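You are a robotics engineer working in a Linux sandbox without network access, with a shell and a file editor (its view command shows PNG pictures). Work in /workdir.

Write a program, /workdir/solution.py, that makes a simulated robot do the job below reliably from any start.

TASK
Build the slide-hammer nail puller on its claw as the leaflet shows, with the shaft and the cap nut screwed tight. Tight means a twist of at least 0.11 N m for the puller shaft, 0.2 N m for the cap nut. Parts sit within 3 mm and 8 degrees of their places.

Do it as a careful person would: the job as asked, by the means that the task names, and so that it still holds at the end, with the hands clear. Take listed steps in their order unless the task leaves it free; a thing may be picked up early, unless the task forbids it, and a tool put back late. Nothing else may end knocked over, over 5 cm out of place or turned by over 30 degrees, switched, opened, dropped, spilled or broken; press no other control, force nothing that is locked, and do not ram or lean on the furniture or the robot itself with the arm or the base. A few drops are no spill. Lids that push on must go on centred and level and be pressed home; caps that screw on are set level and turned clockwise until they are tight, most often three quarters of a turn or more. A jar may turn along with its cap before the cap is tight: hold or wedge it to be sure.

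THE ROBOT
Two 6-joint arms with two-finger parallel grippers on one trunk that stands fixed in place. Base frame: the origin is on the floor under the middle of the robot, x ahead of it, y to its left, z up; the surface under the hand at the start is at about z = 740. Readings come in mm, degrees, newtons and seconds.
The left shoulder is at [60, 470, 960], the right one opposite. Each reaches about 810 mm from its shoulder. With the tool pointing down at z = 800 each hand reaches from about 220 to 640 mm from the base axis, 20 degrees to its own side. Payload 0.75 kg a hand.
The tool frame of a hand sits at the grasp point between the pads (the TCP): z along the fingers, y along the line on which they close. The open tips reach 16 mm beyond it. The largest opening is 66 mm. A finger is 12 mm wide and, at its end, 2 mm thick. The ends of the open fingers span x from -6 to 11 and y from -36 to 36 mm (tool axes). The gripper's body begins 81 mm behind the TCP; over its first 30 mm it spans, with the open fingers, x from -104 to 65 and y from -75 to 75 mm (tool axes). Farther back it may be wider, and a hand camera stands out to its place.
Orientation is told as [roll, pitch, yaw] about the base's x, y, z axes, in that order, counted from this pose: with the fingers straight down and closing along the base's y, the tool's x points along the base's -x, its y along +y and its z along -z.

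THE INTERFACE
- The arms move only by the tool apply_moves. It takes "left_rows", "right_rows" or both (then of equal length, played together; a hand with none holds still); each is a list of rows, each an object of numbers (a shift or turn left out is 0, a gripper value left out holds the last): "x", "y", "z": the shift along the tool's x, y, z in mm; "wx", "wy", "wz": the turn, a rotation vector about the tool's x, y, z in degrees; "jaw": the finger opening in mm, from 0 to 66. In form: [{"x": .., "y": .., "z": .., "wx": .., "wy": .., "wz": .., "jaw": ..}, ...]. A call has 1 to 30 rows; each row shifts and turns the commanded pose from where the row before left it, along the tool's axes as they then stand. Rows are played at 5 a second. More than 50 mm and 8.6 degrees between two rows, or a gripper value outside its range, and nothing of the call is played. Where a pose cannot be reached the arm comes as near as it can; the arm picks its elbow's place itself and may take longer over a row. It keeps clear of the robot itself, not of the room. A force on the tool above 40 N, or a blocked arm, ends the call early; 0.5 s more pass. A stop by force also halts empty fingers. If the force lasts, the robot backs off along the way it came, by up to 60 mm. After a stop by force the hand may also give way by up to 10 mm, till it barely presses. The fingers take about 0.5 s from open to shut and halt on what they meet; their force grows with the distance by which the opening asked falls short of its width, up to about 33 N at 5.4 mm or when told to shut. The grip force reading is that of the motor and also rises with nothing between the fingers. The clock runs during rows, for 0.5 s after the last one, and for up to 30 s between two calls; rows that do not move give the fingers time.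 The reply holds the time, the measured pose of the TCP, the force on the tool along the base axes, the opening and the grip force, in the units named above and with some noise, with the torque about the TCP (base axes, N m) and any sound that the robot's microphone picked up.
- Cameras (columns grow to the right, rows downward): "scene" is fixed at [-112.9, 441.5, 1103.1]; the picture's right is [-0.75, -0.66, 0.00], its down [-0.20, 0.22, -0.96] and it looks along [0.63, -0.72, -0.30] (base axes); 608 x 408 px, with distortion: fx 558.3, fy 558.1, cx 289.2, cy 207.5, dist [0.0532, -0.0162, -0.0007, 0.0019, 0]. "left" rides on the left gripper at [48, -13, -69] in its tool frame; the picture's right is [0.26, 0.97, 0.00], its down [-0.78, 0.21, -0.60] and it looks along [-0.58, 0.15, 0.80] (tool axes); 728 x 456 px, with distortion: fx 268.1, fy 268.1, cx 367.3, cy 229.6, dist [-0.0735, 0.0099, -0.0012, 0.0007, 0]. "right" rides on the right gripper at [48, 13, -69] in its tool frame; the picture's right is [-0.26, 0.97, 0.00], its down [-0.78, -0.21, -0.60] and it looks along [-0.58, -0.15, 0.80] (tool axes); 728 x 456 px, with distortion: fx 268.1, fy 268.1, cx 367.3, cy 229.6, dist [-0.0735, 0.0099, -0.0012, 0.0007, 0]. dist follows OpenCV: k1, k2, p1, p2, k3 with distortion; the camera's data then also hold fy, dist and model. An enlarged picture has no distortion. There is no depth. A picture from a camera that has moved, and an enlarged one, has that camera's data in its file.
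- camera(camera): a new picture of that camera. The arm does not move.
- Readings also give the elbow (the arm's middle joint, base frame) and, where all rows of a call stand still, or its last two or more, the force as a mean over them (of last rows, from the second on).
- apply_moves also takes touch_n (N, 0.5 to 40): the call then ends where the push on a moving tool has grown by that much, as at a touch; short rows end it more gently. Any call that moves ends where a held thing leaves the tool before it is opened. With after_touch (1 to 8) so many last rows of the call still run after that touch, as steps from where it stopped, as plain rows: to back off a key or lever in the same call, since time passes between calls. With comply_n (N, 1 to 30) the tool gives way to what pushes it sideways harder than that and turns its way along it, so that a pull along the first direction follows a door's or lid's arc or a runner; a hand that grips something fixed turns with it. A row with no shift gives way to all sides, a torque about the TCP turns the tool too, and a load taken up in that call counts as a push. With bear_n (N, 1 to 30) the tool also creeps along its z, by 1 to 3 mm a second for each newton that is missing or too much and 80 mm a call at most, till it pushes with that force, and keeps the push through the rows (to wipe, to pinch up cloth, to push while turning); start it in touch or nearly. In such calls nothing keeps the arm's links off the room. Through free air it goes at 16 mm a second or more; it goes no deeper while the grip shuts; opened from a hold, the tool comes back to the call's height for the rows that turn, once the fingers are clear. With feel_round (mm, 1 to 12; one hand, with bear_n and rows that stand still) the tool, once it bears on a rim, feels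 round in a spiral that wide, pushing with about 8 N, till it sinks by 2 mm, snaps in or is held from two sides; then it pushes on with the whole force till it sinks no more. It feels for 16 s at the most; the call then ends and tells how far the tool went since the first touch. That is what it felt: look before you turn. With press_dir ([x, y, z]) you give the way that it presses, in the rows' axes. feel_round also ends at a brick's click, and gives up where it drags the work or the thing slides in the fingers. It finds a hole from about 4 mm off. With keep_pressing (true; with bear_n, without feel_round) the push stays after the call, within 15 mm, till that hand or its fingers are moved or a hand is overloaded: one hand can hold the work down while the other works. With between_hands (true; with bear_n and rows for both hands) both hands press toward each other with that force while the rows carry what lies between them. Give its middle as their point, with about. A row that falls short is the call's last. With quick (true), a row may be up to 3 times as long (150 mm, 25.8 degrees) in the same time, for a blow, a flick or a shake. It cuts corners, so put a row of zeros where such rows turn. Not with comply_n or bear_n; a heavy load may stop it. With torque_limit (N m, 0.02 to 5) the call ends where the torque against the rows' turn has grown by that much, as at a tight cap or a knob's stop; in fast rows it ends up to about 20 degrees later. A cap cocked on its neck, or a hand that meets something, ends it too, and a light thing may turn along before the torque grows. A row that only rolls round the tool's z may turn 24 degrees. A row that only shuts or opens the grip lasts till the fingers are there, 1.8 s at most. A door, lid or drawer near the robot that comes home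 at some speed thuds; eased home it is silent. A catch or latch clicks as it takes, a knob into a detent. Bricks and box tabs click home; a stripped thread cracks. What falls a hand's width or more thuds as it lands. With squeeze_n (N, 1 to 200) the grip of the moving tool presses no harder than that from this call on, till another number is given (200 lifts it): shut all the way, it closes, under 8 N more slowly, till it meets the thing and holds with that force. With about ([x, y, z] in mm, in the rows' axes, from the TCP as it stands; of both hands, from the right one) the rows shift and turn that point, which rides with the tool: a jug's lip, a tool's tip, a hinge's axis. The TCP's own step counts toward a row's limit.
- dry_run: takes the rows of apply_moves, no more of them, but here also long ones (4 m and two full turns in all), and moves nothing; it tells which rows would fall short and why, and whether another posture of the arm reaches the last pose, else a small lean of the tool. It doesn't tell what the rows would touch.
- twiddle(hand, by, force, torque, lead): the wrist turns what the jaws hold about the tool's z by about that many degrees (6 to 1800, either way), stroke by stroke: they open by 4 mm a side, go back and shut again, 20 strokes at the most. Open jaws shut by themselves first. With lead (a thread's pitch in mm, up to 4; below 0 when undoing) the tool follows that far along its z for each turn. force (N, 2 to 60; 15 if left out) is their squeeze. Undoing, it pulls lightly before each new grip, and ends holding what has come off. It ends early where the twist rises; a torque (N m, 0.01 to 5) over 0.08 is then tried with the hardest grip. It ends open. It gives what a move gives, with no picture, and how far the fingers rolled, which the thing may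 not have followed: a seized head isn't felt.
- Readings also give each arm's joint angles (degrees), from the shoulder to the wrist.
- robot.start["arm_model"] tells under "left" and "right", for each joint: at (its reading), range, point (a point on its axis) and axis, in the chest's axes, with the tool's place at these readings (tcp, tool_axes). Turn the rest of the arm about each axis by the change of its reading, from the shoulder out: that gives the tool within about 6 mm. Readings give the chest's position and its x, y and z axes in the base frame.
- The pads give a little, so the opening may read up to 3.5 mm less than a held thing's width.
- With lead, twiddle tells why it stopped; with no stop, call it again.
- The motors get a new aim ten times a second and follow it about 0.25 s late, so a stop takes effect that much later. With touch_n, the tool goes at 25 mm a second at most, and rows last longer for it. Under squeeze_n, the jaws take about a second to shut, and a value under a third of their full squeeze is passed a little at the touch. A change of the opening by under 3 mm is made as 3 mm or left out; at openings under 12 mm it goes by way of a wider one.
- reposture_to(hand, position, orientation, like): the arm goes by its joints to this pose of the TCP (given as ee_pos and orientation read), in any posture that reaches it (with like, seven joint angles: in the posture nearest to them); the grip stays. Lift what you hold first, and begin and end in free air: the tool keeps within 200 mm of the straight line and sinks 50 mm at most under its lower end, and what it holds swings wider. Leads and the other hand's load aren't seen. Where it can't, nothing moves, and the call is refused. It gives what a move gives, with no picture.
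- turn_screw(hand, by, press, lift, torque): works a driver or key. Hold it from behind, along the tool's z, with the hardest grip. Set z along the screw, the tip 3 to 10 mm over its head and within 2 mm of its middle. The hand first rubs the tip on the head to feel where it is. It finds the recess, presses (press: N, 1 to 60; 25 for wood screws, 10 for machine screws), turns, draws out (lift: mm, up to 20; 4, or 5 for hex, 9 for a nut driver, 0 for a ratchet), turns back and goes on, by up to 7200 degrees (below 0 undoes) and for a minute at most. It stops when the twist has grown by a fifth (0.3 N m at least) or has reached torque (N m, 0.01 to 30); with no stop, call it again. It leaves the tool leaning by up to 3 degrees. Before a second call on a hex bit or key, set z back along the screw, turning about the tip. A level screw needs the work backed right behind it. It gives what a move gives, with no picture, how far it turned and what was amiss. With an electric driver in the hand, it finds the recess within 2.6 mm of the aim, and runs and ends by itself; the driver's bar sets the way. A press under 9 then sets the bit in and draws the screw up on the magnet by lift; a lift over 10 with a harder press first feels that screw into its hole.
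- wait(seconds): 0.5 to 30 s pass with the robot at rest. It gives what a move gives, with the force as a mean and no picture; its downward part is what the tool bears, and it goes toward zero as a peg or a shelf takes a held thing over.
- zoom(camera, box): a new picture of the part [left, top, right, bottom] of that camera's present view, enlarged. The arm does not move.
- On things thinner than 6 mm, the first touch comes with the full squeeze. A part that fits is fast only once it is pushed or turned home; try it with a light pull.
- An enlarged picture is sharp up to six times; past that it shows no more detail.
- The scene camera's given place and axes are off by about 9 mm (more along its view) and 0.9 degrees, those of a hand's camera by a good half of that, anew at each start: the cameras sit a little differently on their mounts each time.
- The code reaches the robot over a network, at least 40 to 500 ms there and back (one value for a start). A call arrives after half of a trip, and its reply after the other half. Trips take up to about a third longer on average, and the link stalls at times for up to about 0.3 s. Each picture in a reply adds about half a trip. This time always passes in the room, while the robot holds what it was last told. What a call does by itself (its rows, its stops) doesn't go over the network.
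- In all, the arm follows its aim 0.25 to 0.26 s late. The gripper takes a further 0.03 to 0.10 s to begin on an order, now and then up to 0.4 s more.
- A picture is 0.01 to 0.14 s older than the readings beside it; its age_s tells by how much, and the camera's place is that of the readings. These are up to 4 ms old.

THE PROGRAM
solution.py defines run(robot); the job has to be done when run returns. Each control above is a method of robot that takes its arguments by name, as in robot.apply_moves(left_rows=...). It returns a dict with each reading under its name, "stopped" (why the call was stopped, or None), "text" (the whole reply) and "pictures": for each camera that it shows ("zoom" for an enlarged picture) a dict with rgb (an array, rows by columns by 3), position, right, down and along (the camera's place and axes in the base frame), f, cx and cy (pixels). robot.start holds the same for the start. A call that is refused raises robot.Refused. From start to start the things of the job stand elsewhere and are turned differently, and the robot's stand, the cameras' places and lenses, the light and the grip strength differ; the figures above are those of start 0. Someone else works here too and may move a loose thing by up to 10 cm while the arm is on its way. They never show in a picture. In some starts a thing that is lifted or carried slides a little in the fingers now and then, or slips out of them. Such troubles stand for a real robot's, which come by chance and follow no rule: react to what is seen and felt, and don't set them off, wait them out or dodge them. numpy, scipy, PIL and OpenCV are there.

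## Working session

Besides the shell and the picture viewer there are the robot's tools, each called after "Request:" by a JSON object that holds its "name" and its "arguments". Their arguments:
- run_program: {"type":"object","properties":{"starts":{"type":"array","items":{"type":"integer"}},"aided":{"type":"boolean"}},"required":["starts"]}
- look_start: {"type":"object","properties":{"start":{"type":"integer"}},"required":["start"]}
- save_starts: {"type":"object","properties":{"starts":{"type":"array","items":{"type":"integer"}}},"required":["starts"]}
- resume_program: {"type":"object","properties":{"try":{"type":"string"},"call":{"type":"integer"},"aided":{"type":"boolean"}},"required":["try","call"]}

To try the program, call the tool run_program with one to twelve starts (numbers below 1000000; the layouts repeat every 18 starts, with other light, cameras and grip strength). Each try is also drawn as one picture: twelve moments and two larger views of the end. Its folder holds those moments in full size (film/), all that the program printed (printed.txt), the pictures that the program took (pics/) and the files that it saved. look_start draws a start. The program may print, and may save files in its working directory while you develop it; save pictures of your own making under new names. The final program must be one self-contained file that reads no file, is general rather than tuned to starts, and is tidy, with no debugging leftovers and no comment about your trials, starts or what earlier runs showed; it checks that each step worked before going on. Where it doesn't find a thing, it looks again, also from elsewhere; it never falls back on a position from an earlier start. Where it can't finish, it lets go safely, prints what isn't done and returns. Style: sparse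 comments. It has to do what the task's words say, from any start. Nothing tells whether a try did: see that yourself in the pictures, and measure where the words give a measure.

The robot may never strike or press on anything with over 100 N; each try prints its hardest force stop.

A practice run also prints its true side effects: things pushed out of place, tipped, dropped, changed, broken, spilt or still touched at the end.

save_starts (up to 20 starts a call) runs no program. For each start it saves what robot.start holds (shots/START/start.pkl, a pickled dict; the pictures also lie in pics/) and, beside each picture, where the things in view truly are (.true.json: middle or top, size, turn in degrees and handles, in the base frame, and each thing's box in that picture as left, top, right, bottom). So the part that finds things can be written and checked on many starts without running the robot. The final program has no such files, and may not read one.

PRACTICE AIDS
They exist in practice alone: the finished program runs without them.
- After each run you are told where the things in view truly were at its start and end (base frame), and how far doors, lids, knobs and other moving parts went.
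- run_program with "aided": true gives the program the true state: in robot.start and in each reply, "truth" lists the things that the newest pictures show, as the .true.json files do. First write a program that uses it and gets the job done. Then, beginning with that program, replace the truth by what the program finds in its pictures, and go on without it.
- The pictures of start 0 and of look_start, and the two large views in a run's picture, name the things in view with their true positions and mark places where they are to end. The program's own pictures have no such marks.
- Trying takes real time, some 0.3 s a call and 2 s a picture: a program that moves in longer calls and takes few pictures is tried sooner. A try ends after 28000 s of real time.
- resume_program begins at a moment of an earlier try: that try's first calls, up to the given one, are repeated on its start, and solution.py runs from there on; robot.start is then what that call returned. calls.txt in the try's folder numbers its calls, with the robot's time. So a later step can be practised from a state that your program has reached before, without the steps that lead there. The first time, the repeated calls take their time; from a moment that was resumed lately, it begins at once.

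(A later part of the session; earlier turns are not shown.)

```bash
cd /workdir; cat p/1kin.py p/2view.py p/3arm.py
```

```text
"""Builds the slide-hammer nail puller on its claw. Lengths are in mm, in the base frame."""
import contextlib
import itertools
from collections import namedtuple

import cv2
import numpy as np
from scipy import ndimage, sparse
from scipy.optimize import least_squares, linear_sum_assignment
from scipy.sparse.csgraph import connected_components, dijkstra
from scipy.spatial.transform import Rotation

DEG = np.pi / 180
UP = np.array([0., 0., 1.])
TABLE, TRUNK_FRONT, TRUNK_TOP = 740., 170., 835.
UPPER_ARM, FOREARM, HAND, CRANK = np.hypot(300, 60), 300., 199.7, np.arctan2(60, 300)
HOME = np.array([0, -26, 112, 0, 95, 0]) * DEG
REACH = np.array([550, 550, 400, 160, 250, 100])  # about how far each joint swings the hand, per radian
FLIP = 12 * DEG  # the wrist's bend on either side of a flip
FINGER = np.array([(16, -1.3, 8.7, 2), (2, -6, 13, 9), (-12, -11, 21, 17), (-28, -18, 30, 26), (-45, -25, 38, 36),
                   (-60, -25, 38, 36)])  # along the tool's z: the least and greatest x, and the thickness
norm = np.linalg.norm


class Trouble(Exception):
    """A step did not work out."""


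class GiveUp(Exception):
    """The job cannot be finished."""


# ---------------------------------------------------------------- geometry

def rot(axis, angle):
    angle = np.asarray(angle, float)
    i, j = (axis + 1) % 3, (axis + 2) % 3
    R = np.zeros(angle.shape + (3, 3))
    R[..., axis, axis] = 1
    R[..., i, i] = R[..., j, j] = np.cos(angle)
    R[..., j, i] = np.sin(angle)
    R[..., i, j] = -np.sin(angle)
    return R


def turn(vector):
    return Rotation.from_rotvec(vector).as_matrix()


def rotvec(R):
    return Rotation.from_matrix(R).as_rotvec()


def inv(R):
    return np.swapaxes(R, -1, -2)


def unit(v):
    return v / np.maximum(norm(v, axis=-1, keepdims=True), 1e-12)


def wrap(angle):
    return (angle + np.pi) % (2 * np.pi) - np.pi


def heading(v):
    return np.arctan2(v[1], v[0]) / DEG


def tool(azimuth, tilt, roll=0):
    """Tool axes with the fingers leaning from straight down by tilt toward azimuth."""
    return rot(2, azimuth * DEG) @ rot(1, (180 - tilt) * DEG) @ rot(2, roll * DEG)


def frame(axis):
    x = unit(np.cross([0., 1, 0] if abs(axis[2]) > 0.7 else UP, axis))
    return np.array([x, np.cross(axis, x), axis]).T


def chain(q):
    """TCP, tool axes, wrist and elbow, counted from the shoulder."""
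    q = np.moveaxis(q, -1, 0)
    swing = rot(2, q[0])
    elbow = (swing @ rot(1, q[1] + CRANK))[..., 2] * UPPER_ARM
    fore = swing @ rot(1, q[1] + q[2])
    wrist = elbow + fore[..., 2] * FOREARM
    R = fore @ rot(2, q[3]) @ rot(1, q[4]) @ rot(2, q[5])
    return wrist + R[..., 2] * HAND, R, wrist, elbow


def unchain(p, R, bend):
    """Joint angles with the wrist bent to the given side; NaN where out of reach."""
    w = p - R[..., 2] * HAND
    d = norm(w, axis=-1)
    d = np.where((d > 150) & (d < UPPER_ARM + FOREARM - 4), d, np.nan)
    q0 = np.arctan2(w[..., 1], w[..., 0])
    chord = np.arctan2(np.hypot(w[..., 0], w[..., 1]), w[..., 2])
    q1 = chord - np.arccos((UPPER_ARM ** 2 + d * d - FOREARM ** 2) / (2 * UPPER_ARM * d)) - CRANK
    pitch = chord + np.arccos((FOREARM ** 2 + d * d - UPPER_ARM ** 2) / (2 * FOREARM * d))
    M = inv(rot(2, q0) @ rot(1, pitch)) @ R
    q3 = np.arctan2(bend * M[..., 1, 2], bend * M[..., 0, 2])
    q4 = bend * np.arccos(np.clip(M[..., 2, 2], -1, 1))
    q5 = np.arctan2(bend * M[..., 2, 1], -bend * M[..., 2, 0])
    return np.stack([q0, q1, pitch - q1, q3, q4, q5], -1)


class View:
    """A picture together with the place and axes of its camera."""

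    def __init__(self, picture):
        self.rgb = picture['rgb']
        self.size = np.array(self.rgb.shape[1::-1])
        self.focal = np.array([picture['f'], picture.get('fy', picture['f'])])
        self.centre = np.array([picture['cx'], picture['cy']])
        self.dist = np.array(picture.get('dist', [0.] * 5), float)
        self.p = np.array(picture['position'], float)
        self.R = turn(rotvec(np.array([picture[k] for k in ('right', 'down', 'along')]).T))
        self.free = np.ones(self.rgb.shape[:2], np.uint8)
        self.fields, self.tint = {}, None

    def project(self, X):
        Y = (np.asarray(X, float) - self.p) @ self.R
        n = Y[..., :2] / np.maximum(Y[..., 2:], 1e-3)
        if self.dist.any():
            x, y, k = n[..., 0], n[..., 1], self.dist
            r = np.minimum(x * x + y * y, 6)
            g = 1 + r * (k[0] + r * (k[1] + r * k[4]))
            n = np.stack([x * g + 2 * k[2] * x * y + k[3] * (r + 2 * x * x),
                          y * g + 2 * k[3] * x * y + k[2] * (r + 2 * y * y)], -1)
        return np.clip(n * self.focal + self.centre, -1e4, 1e4)

    def undistort(self, uv):
        K = np.array([[self.focal[0], 0, self.centre[0]], [0, self.focal[1], self.centre[1]], [0, 0, 1]])
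        uv = np.array(uv, float).reshape(-1, 1, 2)
        return cv2.undistortPointsIter(uv, K, self.dist, None, None, (3, 30, 1e-9))[:, 0]

    def sample(self, uv, image):
        flat = uv.reshape(-1, 2).astype(np.float32)
        rows = np.resize(flat, (len(flat) // 1024 + 1, 1024, 2))
        out = cv2.remap(image, rows, None, cv2.INTER_LINEAR)
        return out.reshape((-1,) + image.shape[2:])[:len(flat)].reshape(uv.shape[:-1] + image.shape[2:])

    def shows(self, uv):
        return np.all((uv > 2) & (uv < self.size - 3), -1) & (self.sample(uv, self.free) > 0)

    def edges(self, blur):
        """Squared colour contrast per pixel, as a vector at twice the angle of the edge's normal."""
        blur = 0.8 * 1.4 ** round(np.log(max(blur, 0.8) / 0.8) / np.log(1.4))
        if blur not in self.fields:
            tone = cv2.GaussianBlur(16 * np.sqrt(self.rgb.astype(np.float32) + 4), (0, 0), blur)
            gy, gx = (g * np.float32(2.5 * blur) for g in np.gradient(tone, axis=(0, 1)))
            self.fields[blur] = np.dstack([np.sum(gx * gx - gy * gy, 2), np.sum(2 * gx * gy, 2)])
        return self.fields[blur]


# ---------------------------------------------------------------- arms

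class Arm:
    """One arm. Poses are true ones: the readings corrected by the calibrated errors."""

    def __init__(self, robot, name):
        self.robot, self.name, self.reply = robot, name, robot.start
        self.side = 1 if name == 'left' else -1
        self.sign = np.array([-1., 1, 1, -1, 1, -1]) if name == 'left' else np.ones(6)
        model = robot.start['arm_model'][name]
        self.shoulder = np.round(robot.start['chest position']) + model['point'][1]
        self.limits = np.sort(np.delete(model['range'], 2, 0) * self.sign[:, None], 1) * DEG
        self.lens = View(robot.start['pictures'][name])
        self.mounts = []
        self.note_mount(self.lens)
        self.errors = np.zeros(18)  # joint zeros; shift and turn of the shoulder; of the camera
        self.jaw, self.load, self.bias = 66., None, np.zeros(6)
        self.resync()

    def get(self, what):
        return np.array(self.reply[f'{self.name}_{what}'], float)

    def read_pose(self):
        R = Rotation.from_euler('xyz', self.get('orientation'), degrees=True).as_matrix()
        return self.get('ee_pos'), R @ np.diag([-1., 1, -1])

    def joints(self, pose=None, rough=None):
        """Joint angles, refined by the finer reading of the pose."""
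        p, R = pose or self.read_pose()
        if rough is None:
            rough = np.delete(self.get('joint angles'), 2) * self.sign * DEG

        def misfit(q):
            a, A = chain(q)[:2]
            return np.r_[(a + self.shoulder - p) / 0.1, rotvec(A @ R.T) / (0.05 * DEG), (q - rough) / (0.2 * DEG)]
        return least_squares(misfit, rough, method='lm').x

    def resync(self):
        self.sent = self.read_pose()
        self.q = self.joints()
        self.goal, self.sense = self.q.copy(), np.zeros(6)

    def links(self, q, errors=None):
        errors = self.errors if errors is None else errors
        p, R, wrist, elbow = chain(q + errors[:6] * DEG)
        base, B = self.shoulder + errors[6:9], turn(errors[9:12] * DEG)
        return base + p @ B.T, B @ R, base + wrist @ B.T, base + elbow @ B.T

    def pose(self):
        return self.links(self.q)[:2]

    def aimed(self):
        return self.links(self.goal)[:2]

    def solve(self, p, R, bend=1):
        B = turn(self.errors[9:12] * DEG)
        return unchain((p - self.shoulder - self.errors[6:9]) @ B, B.T @ R, bend) - self.errors[:6] * DEG

    def usable(self, q, bent=11):
        """Inside the joint ranges, and neither elbow nor wrist near to straight."""
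        inside = np.all((q > self.limits[:, 0] + 4 * DEG) & (q < self.limits[:, 1] - 4 * DEG), -1)
        return inside & (abs(q[..., 4]) > bent * DEG) & (q[..., 2] > 30 * DEG)

    def note_mount(self, view):
        p, R = self.read_pose()
        self.mounts.append(np.r_[(view.p - p) @ R, rotvec(R.T @ view.R)])
        self.mount = np.median(self.mounts, 0)

    def camera_on(self, p, R, errors=None):
        errors = self.errors if errors is None else errors
        return p + R @ (self.mount[:3] + errors[12:15]), R @ turn(errors[15:] * DEG) @ turn(self.mount[3:])

    def camera(self, q, errors=None):
        return self.camera_on(*self.links(q, errors)[:2], errors)

    def adopt(self, view, rough=None):
        """Gives a fresh picture its joint angles and its true camera pose."""
        R = view.R @ turn(self.mount[3:]).T
        view.arm, view.q = self, self.joints((view.p - R @ self.mount[:3], R), rough)
        view.p, view.R = self.camera(view.q)
        return view

    def picture(self):
        return self.adopt(View(self.robot.camera(camera=self.name)['pictures'][self.name]))

    def zoom(self, point, reach):
        """An enlarged picture of all within reach of the point."""
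        self.lens.p, self.lens.R = self.camera(self.q)
        uv = self.lens.project(point + reach * np.r_[np.eye(3), -np.eye(3)])
        half = np.maximum(np.ptp(uv, axis=0) / 2, 20)
        half = min(max(half / self.lens.size), 0.45) * self.lens.size
        middle = np.clip(self.lens.project(point), half + 1, self.lens.size - half - 1)
        box = [int(v) for v in np.r_[middle - half, middle + half]]
        self.q = (view := self.adopt(View(self.robot.zoom(camera=self.name, box=box)['pictures']['zoom']))).q
        return view

    def lag(self, q, sense):
        """How far the command has to lead each joint against its weight and friction."""
        elbow = np.sin(q[1] + CRANK) * UPPER_ARM
        wrist = elbow + np.sin(q[1] + q[2]) * FOREARM
        weight = 9.81e-3 * (0.86 * elbow + 1.2 * wrist + 64 * np.sin(q[1] + q[2] + q[4]))
        high = np.array([.13, 1.05 - .1 * weight, .38, .35, 0, .25])
        low = np.array([-.13, .78 - .25 * weight, -.38, -.05, -.35, -.4])
        return ((high + low) / 2 + sense * (high - low) / 2) * DEG

    def command(self, q):
        """Makes q the goal, and gives the pose to ask for so that the arm gets there."""
        self.sense = np.clip(self.sense + (q - self.goal) / (0.08 * DEG), -1, 1)
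        self.goal = q
        p, R = chain(q + self.lag(q, self.sense) + self.bias)[:2]
        return p + self.shoulder, R

    def follow(self, path, jaw=None, hold=1, **options):
        """Plays a path of joint angles. Returns why it was stopped or fell short, if it did."""
        rows = []
        for p, R in map(self.command, list(path) + [path[-1]] * hold):
            a, A = self.sent
            step = np.r_[(p - a) @ A, rotvec(A.T @ R) / DEG]
            parts = int(max(norm(step[:3]) / 49, norm(step[3:]) / 8.5)) + 1
            for k in range(parts):
                shift = step[:3] @ turn(step[3:] * DEG * k / parts)
                rows.append(dict(zip(('x', 'y', 'z', 'wx', 'wy', 'wz'), (np.r_[shift, step[3:]] / parts).tolist())))
            self.sent = p, R
        if jaw is not None:
            self.jaw = rows[0]['jaw'] = float(jaw)
        for i in range(0, len(rows), 30):
            amiss = self.heed(self.robot.apply_moves(**{self.name + '_rows': rows[i:i + 30]}, **options))
            if amiss:
                return amiss
        return None

    def heed(self, reply):
        """Takes in the reply to a move. A stop leaves the command at the reading, a short row where the arm got to."""
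        self.reply = reply
        amiss = reply['stopped'] or next((key for key in reply if key.startswith(self.name + ' hand')), None)
        self.q = self.joints()
        if amiss:
            say(self.name, 'arm stopped', amiss[:110], self.pose()[0])  #dbg
            self.resync()
            if not reply['stopped']:
                self.sent = self.command(self.q)
        hook(self)  #dbg
        self.check_load()
        return amiss

    def flip(self, q):
        """Bends the wrist over to its other side, which rows do not do reliably."""
        p, R = self.sent = self.command(q)
        angles = Rotation.from_matrix(R @ np.diag([-1., 1, -1])).as_euler('xyz', degrees=True)
        like = np.insert(q * self.sign / DEG, 2, 0)
        say('flip', self.name, q / DEG, self.pose()[0])  #dbg
        return self.heed(self.robot.reposture_to(hand=self.name, position=p.tolist(), orientation=angles.tolist(),
                                                 like=like.tolist()))

    def sweep(self, path, speed=1., jaw=None, hold=1):
        """Plays a path of close steps, gently at its ends. Returns why it did not get through, if it did not."""
        speed, bent = np.broadcast_to(speed, len(path)), abs(path[:, 4]) > 0.99 * FLIP
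        bent[[0, -1]] = True
        for leg in np.split(np.arange(len(path)), np.flatnonzero(np.diff(path[:, 4] > 0)) + 1):
            first, last = leg[bent[leg]][[0, -1]]
            amiss = self.flip(path[first]) if first else None
            amiss = amiss or self.follow(paced(path[first:last + 1], speed[first:last + 1]), jaw, hold)
            if amiss:
                return amiss
        return None

    def check_load(self):
        if self.load and self.jaw == 0 and (self.get('opening') < 5 or 'left the tool' in str(self.reply['stopped'])):
            raise Trouble(f'the {self.unload().name} slipped out of the fingers')

    def unload(self):
        part, self.load, self.bias = self.load, None, np.zeros(6)
        if part:
            part.near = self.pose()[0]
        return part

    def release(self, jaw):
        self.unload()
        self.grip(jaw, squeeze_n=200)

    def take(self, part, origin, axis, centred=False):
        """Notes how the part lies in the fingers."""
        p, R = self.pose()
        keep = [1, not centred, 1]
        spot, z = (origin - p) @ R * keep, unit(axis @ R * keep)
        x = unit(np.cross([0., 1, 0], z))
        self.load, part.origin, part.spot, part.hold = part, None, spot, np.array([x, np.cross(z, x), z])

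    def held(self):
        p, R = self.pose()
        return p + R @ self.load.spot, R @ self.load.hold[2]

    def grip(self, jaw, **options):
        self.follow([self.goal], jaw, **options)
        return self.get('opening')

    def facing(self):
        return heading(np.cross(self.pose()[1][:, 1], UP))

    def slide(self, shift, **options):
        p, R = self.aimed()
        path = self.solve(p + np.linspace(0, 1, 2 + int(norm(shift) / 12))[1:, None] * shift, R, np.sign(self.goal[4]))
        if np.isfinite(path).any():
            self.follow(path[np.isfinite(path).all(1)], hold=0, **options)

    def hides(self, view, X, load=False):
        """Which of the points the fingers, and if asked the held part too, hide from a camera."""
        p, R = self.pose()
        sight = (X[:, None] + np.arange(0, 60, 1.5)[:, None] * unit(view.p - X)[:, None] - p) @ R
        x, y, z = np.moveaxis(sight, 2, 0)
        low, high, thick = (np.interp(-z, -FINGER[:, 0], column) for column in FINGER.T[1:])
        y = abs(y) - self.get('opening') / 2
        hidden = (z < 17.5) & (x > low - 1.5) & (x < high + 1.5) & (y > -0.3) & (y < thick + 2)
        if load:
            own = (sight - self.load.spot) @ self.load.hold.T
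            hidden |= self.load.distance(own[..., 2], norm(own[..., :2], axis=2)) < 1
        return hidden.any(1)


def joint_line(a, b):
    """Close steps from one posture to another; the wrist passes through straight by its pitch alone."""
    corners = [a, b]
    if a[4] * b[4] < 0:
        middle = a + (b - a) * a[4] / (a[4] - b[4])
        corners[1:1] = [middle + np.eye(6)[4] * np.sign(end[4]) * FLIP for end in (a, b)]
    return np.concatenate([np.linspace(u, v, int(norm((v - u) * REACH) / 12) + 2) for u, v in zip(corners, corners[1:])])


def paced(path, speed):
    """Picks rows along a path of close steps, so that the move starts and ends gently."""
    p, R = chain(path)[:2]
    rows = np.max([norm(np.diff(p, axis=0), axis=1) / 40, norm(rotvec(inv(R[:-1]) @ R[1:]), axis=1) / (7.5 * DEG),
                   abs(np.diff(path, axis=0)).max(1) / (12 * DEG)], 0)
    along = np.cumsum(np.r_[0, rows + 1e-9] / speed)
    n = int(along[-1]) + 2
    steps = np.minimum(np.minimum(np.arange(n) + 1, n - np.arange(n)), 2)
    return np.stack([np.interp(np.cumsum(steps) / steps.sum() * along[-1], along, column) for column in path.T], 1)
```

```bash
cd /workdir; cat p/7room.py p/dev.py p/5fit.py
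```

```text
# ---------------------------------------------------------------- keeping clear

def hand_points(jaw):
    """Points on the hand, in its tool axes."""
    points = [(x, side * (jaw / 2 + y), z) for z, a, b, thick in FINGER for side in (-1, 1)
              for x in np.linspace(a, b, 2 + int(b - a) // 25) for y in np.linspace(0, thick, 2 + int(thick) // 25)]
    for box in [(np.linspace(-43, 43, 7), np.linspace(-75, 75, 11), [-74]), ([-43, 43], np.linspace(-75, 75, 6), [-110]),
                (np.linspace(-98, -56, 4), [-25, 0, 25], [-95]), ([-104], [-25, 0, 25], [-115, -140, -165]),
                ([48], [-25, 0, 25], [-69]), ([70], [-30, -10, 10, 30], [-85, -110])]:
        points += itertools.product(*box)
    return np.array(points, float)


def arm_balls(arm, q):
    """Middles and radii of balls that cover the arm behind the hand."""
    p, R, wrist, elbow = arm.links(q)
    balls = [wrist + R[..., 2] * d for d in (70, 35)] + [wrist + (elbow - wrist) * t for t in np.linspace(0, 1, 8)]
    return np.stack(balls, -2), np.r_[45, 45, np.full(8, 42)]


class Room:
    """What the arms have to keep clear of: a height map, the turned things and each other."""

    def __init__(self, arms, heights, things):
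        self.arms, self.heights, self.things, self.field = arms, heights, things, None

    def cut(self, cells, height):
        self.heights[cells] = np.minimum(self.heights[cells], height)
        self.field = None

    def lower_than(self, height, size):
        """Where on the bench's grid nothing is as high as this."""
        return cv2.resize(1. * (ndimage.maximum_filter(self.heights, size) < TABLE + height), GRID.shape[1::-1])

    def gap(self, X, spare=None):
        """Distances from the things; those in spare count as so much farther away."""
        if self.field is None:
            solid = TABLE + 3 * CELL * np.arange(70) < self.heights[..., None]
            self.field = ndimage.distance_transform_edt(~solid, 3 * CELL).astype(np.float32) - 1.5 * CELL
        cells = (X - np.r_[GRID[0, 0], TABLE]) / (3 * CELL)
        gap = ndimage.map_coordinates(self.field, np.moveaxis(cells, -1, 0), order=1, mode='nearest')
        for thing in self.things:
            if thing.origin is not None:
                near = norm(X - thing.middle(), axis=-1) < thing.height / 2 + 100
                gap[near] = np.minimum(gap[near], thing.gap(X[near]) + (spare or {}).get(thing, 0))
        return gap

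    def other(self, arm):
        return self.arms[arm is self.arms[0]]

    def clearance(self, arm, q, jaw, spare=None, close=False):
        """The least gap at each pose. Close to the work, the fingertips may come right down to the bench."""
        points = hand_points(jaw)
        if arm.load and not close:
            points = np.r_[points, arm.load.shell()]
        p, R = arm.links(q)[:2]
        balls, radii = arm_balls(arm, q)
        X = np.concatenate([p[..., None, :] + points @ inv(R), balls], -2)
        radii = np.r_[np.zeros(len(points)), radii]
        floor = X[..., 2] - TABLE
        if close:
            floor = np.where(floor > 0.3 + 0.1 * np.r_[16 - points[:, 2], radii[len(points):] * 11], np.inf, 0)
        gap = np.minimum(self.gap(X, spare), floor)
        other = self.other(arm)
        p, R = other.pose()
        balls, sizes = arm_balls(other, other.q)
        for ball, size in zip(np.r_[p - np.outer([10, 45, 105], R[:, 2]), balls], np.r_[45, 72, 115, sizes]):
            if other not in (spare or {}) and norm(X[..., ::8, :] - ball, axis=-1).min() < size + 150:
                gap = np.minimum(gap, norm(X - ball, axis=-1) - size - 15)
        return (gap - radii).min(-1)

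    def route(self, arm, goal, jaw):
        """A short joint path to the goal that keeps well clear of all, and the gaps along it."""
        nodes = [arm.goal, goal]
        for q in nodes[:2]:
            p, R = arm.links(q)[:2]
            back = unit((arm.shoulder - p) * [1, 1, 0])
            side = np.cross(UP, back)
            outs = 0, 110 * back, 70 * side, -70 * side, -90 * R[:, 2]
            shifts = [up * UP + out for up in (0, 50, 140, 290) for out in outs][1:]
            ends = arm.solve(p + shifts, R, np.sign(q[4]))
            nodes += list(ends[arm.usable(ends) & (abs(ends - q).max(1) < 2)]) + [np.r_[q[0], HOME[1:]]]
        nodes = np.array(nodes)
        spare = self.clearance(arm, nodes, jaw)
        nodes = nodes[(spare > 12) | (np.arange(len(nodes)) < 2)]
        cost, known = norm((nodes[:, None] - nodes) * REACH, axis=2) + 40, {}
        while True:
            onward, stops = dijkstra(cost, indices=1, return_predecessors=True)[1], [0]
            while stops[-1] != 1:
                stops.append(onward[stops[-1]])
            legs = list(zip(stops, stops[1:]))
            if all(leg in known for leg in legs):
                break
            for a, b in set(legs) - set(known):
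                q = joint_line(nodes[a], nodes[b])
                gap = self.clearance(arm, q, jaw)
                known[a, b], known[b, a] = (q, gap), (q[::-1], gap[::-1])
                risk = (np.maximum(28 - gap, 0) / 7) ** 2 + 30 * np.maximum(6 - gap, 0) ** 2
                cost[a, b] = cost[b, a] = cost[a, b] * (1 + risk.mean())
        path, gaps = (np.concatenate(column) for column in zip(*(known[leg] for leg in legs)))
        if gaps.min() < 15: say('ROUTE', arm.name, gaps.min(), spare[:2], len(legs), len(known) // 2)  #dbg
        if gaps.min() < min(4, spare[:2].min() - 3):
            raise Trouble(f'no clear way for the {arm.name} arm')
        return path, gaps

    def travel(self, arm, goal, jaw=None):
        for top_speed in np.array([1, 0.5, 0.3, 0.2]) * (1 if not arm.load else 0.25 if arm.load.heavy else 0.45):
            if abs(arm.q - goal).max() < 3 * DEG and jaw in (None, arm.jaw):
                return
            path, gaps = self.route(arm, goal, jaw or arm.jaw)
            speed = np.minimum(np.maximum(ndimage.minimum_filter(gaps, 5) / 32, 0.3), top_speed)
            if not arm.sweep(path, speed, jaw) and abs(arm.q - goal).max() < 12 * DEG:
                return
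            say('OFF', arm.name, (arm.q - goal) / DEG, goal / DEG, [k for k in arm.reply if ' ' in k][2:-2])  #dbg
            arm.goal = arm.q
        raise Trouble(f'the {arm.name} arm does not get to its place')

    def look(self, arm, point, cost, elevation, distances=(240, 290, 340), jaw=None):
        """Turns the arm's camera on the point, along the azimuth of least cost that it can take."""
        az, el, far = np.array(list(itertools.product(range(0, 360, 10), elevation + np.array([0, 9, 18]), distances))).T
        ray = (rot(2, az * DEG) @ rot(1, el * DEG))[..., 0]
        R = tool(az + 10 * arm.side, 72 - el)
        q = arm.solve(point - far[:, None] * ray - R @ arm.mount[:3], R)
        costs = np.where(arm.usable(q) & (q[:, 2] < 140 * DEG), cost(az) + 0.7 * el + far / 15 + 4 * norm(q - arm.q, axis=1), np.inf)
        for i in np.argsort(costs)[:min(150, np.isfinite(costs).sum())]:
            sight = point - np.arange(40, far[i], 8)[:, None] * ray[i]
            if self.clearance(arm, q[i], jaw or arm.jaw) > 25 and self.gap(sight).min() > 9:
                self.travel(arm, q[i], jaw)
                return az[i]
        raise Trouble(f'the {arm.name} camera gets no clear view')


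class Way:
    """A straight way, along an axis through base, for a spot that rides with the tool.

    The hand swings round the axis as it goes, which keeps its soft joints from sticking.
    """

    def __init__(self, arm, spot, hold, base, axis, marks, swings):
        self.arm, self.spot, self.hold, self.base, self.axis = arm, spot, hold, base, axis
        self.marks, self.swings = marks, np.array(swings, float)
        self.azimuth, self.bend, self.score, self.height, self.offset = 0., 1, -np.inf, marks[-1], np.zeros(3)

    def joints(self, height, azimuth=None):
        azimuth = self.azimuth + np.interp(height, self.marks, self.swings) if azimuth is None else azimuth
        R = frame(self.axis) @ rot(2, azimuth * DEG) @ self.hold
        return self.arm.solve(self.base + self.offset + np.multiply.outer(height, self.axis) - R @ self.spot, R, self.bend)

    def plan(self, room, azimuths, jaw, spare, cost, margin=7):
        """Takes the azimuth, swing and wrist bend with the most room and the easiest posture."""
        heights = np.unique(np.r_[self.marks, np.arange(self.marks[0], self.marks[-1], 25)])
        best = self.azimuth, self.swings, self.bend
        for swings, self.bend in itertools.product((self.swings, -self.swings), (1, -1)):
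            q = self.joints(heights, azimuths[:, None] + np.interp(heights, self.marks, swings))
            good = self.arm.usable(q).all(1) & (abs(np.diff(q, axis=1)).max((1, 2)) < 1)
            if good.any():
                gap, q = room.clearance(self.arm, q[good], jaw, spare, close=True).min(1), abs(q[good]) / DEG
                ease = np.minimum(q[..., 4].min(1), 30) / 4 + np.minimum(q[..., 2].min(1), 55) / 5 - q[..., 3].max(1) / 30
                score = np.where(gap > margin, np.minimum(gap, 18) + ease - cost(azimuths[good] + swings[-2]), -np.inf)
                if score.max() > self.score:
                    self.score, best = score.max(), (azimuths[good][score.argmax()], swings, self.bend)
        (self.azimuth, self.swings, self.bend), self.jaw = best, jaw
        return self

    def reached(self):
        p, R = self.arm.pose()
        return p + R @ self.spot - self.base

    def miss(self):
        return self.reached() - self.height * self.axis

    def bearing(self):
        return self.azimuth + np.interp(self.height, self.marks, self.swings)

    def twist(self):
        """The torque about the axis that holds back a clockwise turn."""
        lever = (self.arm.pose()[0] - self.base) / 1000
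        return (self.arm.get('wrist_torque') + np.cross(lever, self.arm.get('wrist_force'))) @ self.axis

    def go(self, height, step=4., steer=0.6, level=0., give=np.inf):
        """Moves in steps, steering out part of the miss sideways and lengthways. False if held up by more than give."""
        for h in np.linspace(self.height, height, int(abs(height - self.height) / step + 0.75) + 1)[1:]:
            path = self.joints(np.linspace(self.height, h, 2 + int(abs(h - self.height) / 10 + 0.7))[1:])
            if not np.isfinite(path).all():
                raise Trouble(f'the {self.arm.name} arm is out of reach')
            stopped = self.arm.follow(path, hold=0)
            lag = self.reached() @ self.axis - h
            say('  way', round(h, 1), self.reached() - h * self.axis, self.offset, self.arm.get('wrist_force'), self.arm.get('opening'))  #dbg
            self.height = h + lag if stopped else h
            if stopped or lag > give:
                return False
            self.offset = self.offset - steer * (self.reached() - (h + lag) * self.axis) - level * lag * self.axis
        return True

    def begin(self, room, jaw=None):
        self.height = self.marks[-1]
        room.travel(self.arm, self.joints(self.height), jaw)

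    def sidle(self, room, azimuth, jaw):
        """Brings the open fingers to the way's present height from the side."""
        self.offset = 12 * UP - 55 * rot(2, azimuth * DEG)[:, 0]
        room.travel(self.arm, self.joints(self.height, azimuth), jaw)
        self.arm.slide(-self.offset)
        self.offset = np.zeros(3)

    def stroke(self, room, jaw, spare, bent=14, through=None):
        """The longest run of azimuths, clockwise, that the hand can orbit at its present height."""
        azimuths = (heading(self.base - self.arm.shoulder) if through is None else through) + np.arange(130, -131, -5.)
        q = self.joints(np.full(len(azimuths), self.height), azimuths)
        good = self.arm.usable(q, bent)
        good[1:] &= abs(np.diff(q, axis=0)).max(1) < 0.7
        if good.any():
            good[good] = room.clearance(self.arm, q[good], jaw, spare, close=True) > 8
        good[26] |= through is not None
        runs = ndimage.label(good)[0]
        run = runs[26] if through is not None else np.bincount(runs, good).argmax()
        azimuths = azimuths[good & (runs == run)]
        return azimuths[abs(azimuths - np.median(azimuths)) <= 70] if len(azimuths) else azimuths

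    def rehearse(self, marks):
        """Orbits with open fingers. Gives, at each mark, the offset that keeps the hand on its circle and the arm's friction."""
        offsets, frictions = [], []
        for start, end in zip(marks, marks[1:]):
            self.orbit(start, end)
            offsets.append(self.offset - self.miss())
            frictions.append(self.twist())
            self.offset = self.offset - 0.5 * self.miss()
        return ndimage.uniform_filter1d(offsets, 3, 0), ndimage.median_filter(frictions, 3, mode='mirror')

    def orbit(self, start, end, sink=0.):
        t = np.linspace(0, 1, int(abs(end - start) / 8) + 2)[1:]
        path, self.height = self.joints(self.height - sink * t, start + (end - start) * t), self.height - sink
        if not np.isfinite(path).all() or self.arm.follow(path, hold=0):
            raise Trouble(f'the {self.arm.name} hand was stopped while turning')


import pickle, traceback, builtins
np.set_printoptions(precision=1, suppress=True, linewidth=220)
MOVES = []; SHOTS = []; JOB = []
def say(*words):
    with open('log.txt', 'a') as f: builtins.print(int(max(a.reply['time'] for a in JOB[0].arms)) if JOB else '', *[round(float(w), 2) if isinstance(w, float) else w for w in words], file=f)
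def keep(name, x):
    with open(name + '.pkl', 'wb') as f: pickle.dump(x, f)
def true_of(arm, names):
    return [(t['name'][:9], t['centre'], t.get('yaw'), t.get('tilt'), t.get('foot_top_z')) for t in arm.reply.get('truth', []) if t['name'] in names and (t['name'] not in ('brass ferrule', 'leather grip') or norm(np.array(t['centre']) - arm.pose()[0]) < 70)]
def note(tag, arm, part):
    say(tag, part.name, arm.name, 'F', arm.get('wrist_force'), 'T', arm.reply[arm.name + '_wrist_torque'], 'o', arm.get('opening'), arm.reply.get('heard', ''), true_of(arm, [part.name]))
def shot(tag, arm, part, views, origin, axis, share, extra=None):
    if 'truth' in arm.robot.start: arm.reply = arm.robot.wait(seconds=0.5)
    guess = arm.held() if arm.load else (part.origin, part.axis)
    say(tag, len(SHOTS), part.name, 'share', share, 'moved', None if guess[0] is None else origin - guess[0], 'lean', (axis - guess[1]) / DEG, *(['post', extra[3], extra[1] - extra[4]] if extra else []))
    d = dict(tag=tag, part=JOB[0].parts.index(part), arm=arm.name, pose=arm.pose(), opening=arm.get('opening'), guess=guess, fit=(origin, axis, share), extra=extra, truth=arm.reply.get('truth'),
             views=[dict(png=cv2.imencode('.png', v.rgb)[1], focal=v.focal, centre=v.centre, dist=v.dist, p=v.p, R=v.R, arm=v.arm.name, free=cv2.imencode('.png', v.free)[1]) for v in views])
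    keep(f'shot{len(SHOTS):02d}', d); SHOTS.append(1)
print = lambda *w: say('PRINT', *w)
def hook(arm): pass
CALLS = [0]
class Counted:
    def __init__(self, robot): self.inner, self.start, self.Refused = robot, robot.start, robot.Refused
    def __getattr__(self, name):
        def call(**kw):
            r = getattr(self.inner, name)(**kw); CALLS[0] += 1
            return r
        return call
class Saver(pickle.Pickler):
    def persistent_id(self, o): return 'robot' if isinstance(o, Counted) else o.__name__ if isinstance(o, type) and o in (Job, Arm, Room, Part, Way, View) else None
def checkpoint(job, tag):
    import io, zlib, copyreg
    f = io.BytesIO(); field, job.room.field = job.room.field, None
    old = [(a.reply, a.lens.rgb) for a in job.arms]
    for a in job.arms: a.reply = {k: v for k, v in a.reply.items() if k not in ('pictures', 'truth', 'text')}; a.lens.rgb = None
    Saver(f, 4).dump(job); job.room.field = field
    for a, o in zip(job.arms, old): a.reply, a.lens.rgb = o
    open(f'state{CALLS[0]}.z', 'wb').write(zlib.compress(f.getvalue())); say('STATE', CALLS[0], tag)
def restore(robot, text):
    import io, zlib, base64
    u = pickle.Unpickler(io.BytesIO(zlib.decompress(base64.b64decode(text)))); u.persistent_load = lambda k: robot if k == 'robot' else globals()[k]
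    return u.load()
_persist = Job.persist
def persist(self, step, part):
    if step != self.set_out: checkpoint(self, part.name)
    return _persist(self, step, part)
Job.persist = persist
STATE = None
def rest_of(job):
    for part in job.parts[len(job.built):]:
        job.persist(job.add_ring if part.bore else job.add_screwed, part)
        part.origin, part.axis = job.post(part).at(job.seat(part)), job.post(part).axis
        job.built.append(part)
    job.push_home()
    job.finish()
def after(job): pass
def run(robot):
    robot = Counted(robot)
    JOB.append(restore(robot, STATE) if STATE else Job(robot))
    try: (rest_of if STATE else Job.run)(JOB[0]); after(JOB[0])
    except Exception: say(traceback.format_exc())
    if 'truth' in robot.start:
        names = {p.name for p in JOB[0].parts}
        T = robot.camera(camera='scene')['truth']; S = robot.start['truth']
        say('FINAL', [(t['name'][:4], *[int(c) for c in t['centre']], t.get('tilt')) for t in sorted(T, key=lambda t: t['centre'][2]) if t['name'] in names], 'claw', [t['centre'] for t in S + T if t['name'].endswith('claw')])
    say('END')


# ---------------------------------------------------------------- fitting turned shapes to edges

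def outline(profile, eye):
    """Points, tangents and weights of the edges that an eye sees; all in the shape's own axes."""
    profile = np.array(profile, float)
    step = np.diff(profile, axis=0)
    normal = unit(np.c_[step[:, 1], -step[:, 0]])
    X, T, weight = [], [], []
    for k, (r, z) in enumerate(profile[1:-1]):
        count = int(np.clip(2.4 * r, 16, 40))
        angle = (np.arange(count) + 0.5) * 2 * np.pi / count + k
        out = np.c_[np.cos(angle), np.sin(angle), 0 * angle]
        rim = r * out + z * UP
        facing = sum(1 * (np.sum((n[0] * out + n[1] * UP) * (eye - rim), 1) > 0) for n in normal[k:k + 2])
        hollow = normal[k] @ step[k + 1] > 0
        X.append(rim)
        T.append(np.cross(UP, out))
        weight.append(np.array([0, 0 if hollow else 1, 0.4])[facing])
    for (r, z), (dr, dz) in zip(profile, step):
        if dz > 2 and norm(eye[:2]) > r + 10:
            t = np.linspace(0, 1, int(np.clip(dz / 1.5, 4, 24)) + 2)[1:-1, None]
            for side in (-1, 1):
                angle = np.arctan2(eye[1], eye[0]) + side * np.arccos(r / norm(eye[:2]))
                out = np.array([np.cos(angle), np.sin(angle), 0])
                X.append((r + dr * t) * out + (z + dz * t) * UP)
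                T.append(0 * t + unit(dr * out + dz * UP))
                weight.append(np.full(len(t), 1.5))
    X, T, weight = map(np.concatenate, (X, T, weight))
    return X[weight > 0], T[weight > 0], weight[weight > 0]


def fit(profile, views, origin, axis=UP, shift=(4, 4, 4), lean=(0, 0), hidden=None):
    """Searches the pose in which a turned shape lies best on the pictures' edges.

    Returns its origin, its axis and the share of its outline that was found.
    """
    origin, own = np.array(origin, float), frame(axis)
    span = np.r_[shift, np.multiply(lean, DEG)] + 1e-6
    pivot = np.mean(np.array(profile)[:, 1]) * UP
    rng = np.random.default_rng(0)

    def posed(u):
        R = own @ turn(np.r_[(u * span)[3:], 0])
        return origin + own @ ((u * span)[:3] + pivot) - R @ pivot, R

    def scores(u, trials, blur):
        p, R = posed(u)
        total, weights = np.zeros(len(trials)), 1e-9
        for v in views:
            X, T, weight = outline(profile, (v.p - p) @ R)
            uv = v.project(p + X @ R.T)
            keep = v.shows(uv) & ~(hidden(v, p + X @ R.T) if hidden else np.zeros(len(X), bool))
            if keep.any():
                X, T, weight, uv = X[keep], T[keep], weight[keep], uv[keep]
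                J = [(v.project(a + X @ A.T) - uv) * 20 for a, A in map(posed, u + 0.05 * np.eye(5))]
                t = unit(v.project(p + (X + 0.05 * T) @ R.T) - uv)
                field = v.edges(blur * v.focal[0] / norm(p + R @ pivot - v.p))
                z = v.sample(uv.astype(np.float32) + np.tensordot(np.float32(trials - u), np.float32(J), 1), field)
                contrast = np.sqrt(np.maximum(z[..., 0] * (t[:, 1] ** 2 - t[:, 0] ** 2) - z[..., 1] * 2 * t.prod(1), 0))
                total += contrast / (contrast + 18) @ weight
                weights += weight.sum()
        return total / weights

    best = np.zeros(5)
    trials = rng.uniform(-1, 1, (6000 // max(1, len(views) // 2), 5))
    coarse = max(0.4, 0.14 * np.median(shift))
    for blur in np.maximum(coarse * np.array([1, 1, .6, .4, .25, .1, .1]), 0.2):
        value = scores(best, trials, blur) - 0.006 * np.sum(trials ** 2, 1)
        elite = trials[np.argsort(-value)[:25]]
        best = elite[0]
        trials = elite[rng.integers(0, 10, 900)] + rng.normal(size=(900, 5)) * (0.5 * elite.std(0) + 0.01)
        trials = np.r_[elite, np.clip(trials, -1.2, 1.2)]
    best = elite[:12].mean(0)
    (p, R), share = posed(best), scores(best, best[None], 0.25)[0]
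    for v in views:
        v.fields.clear()
    return p, R[:, 2], share
```

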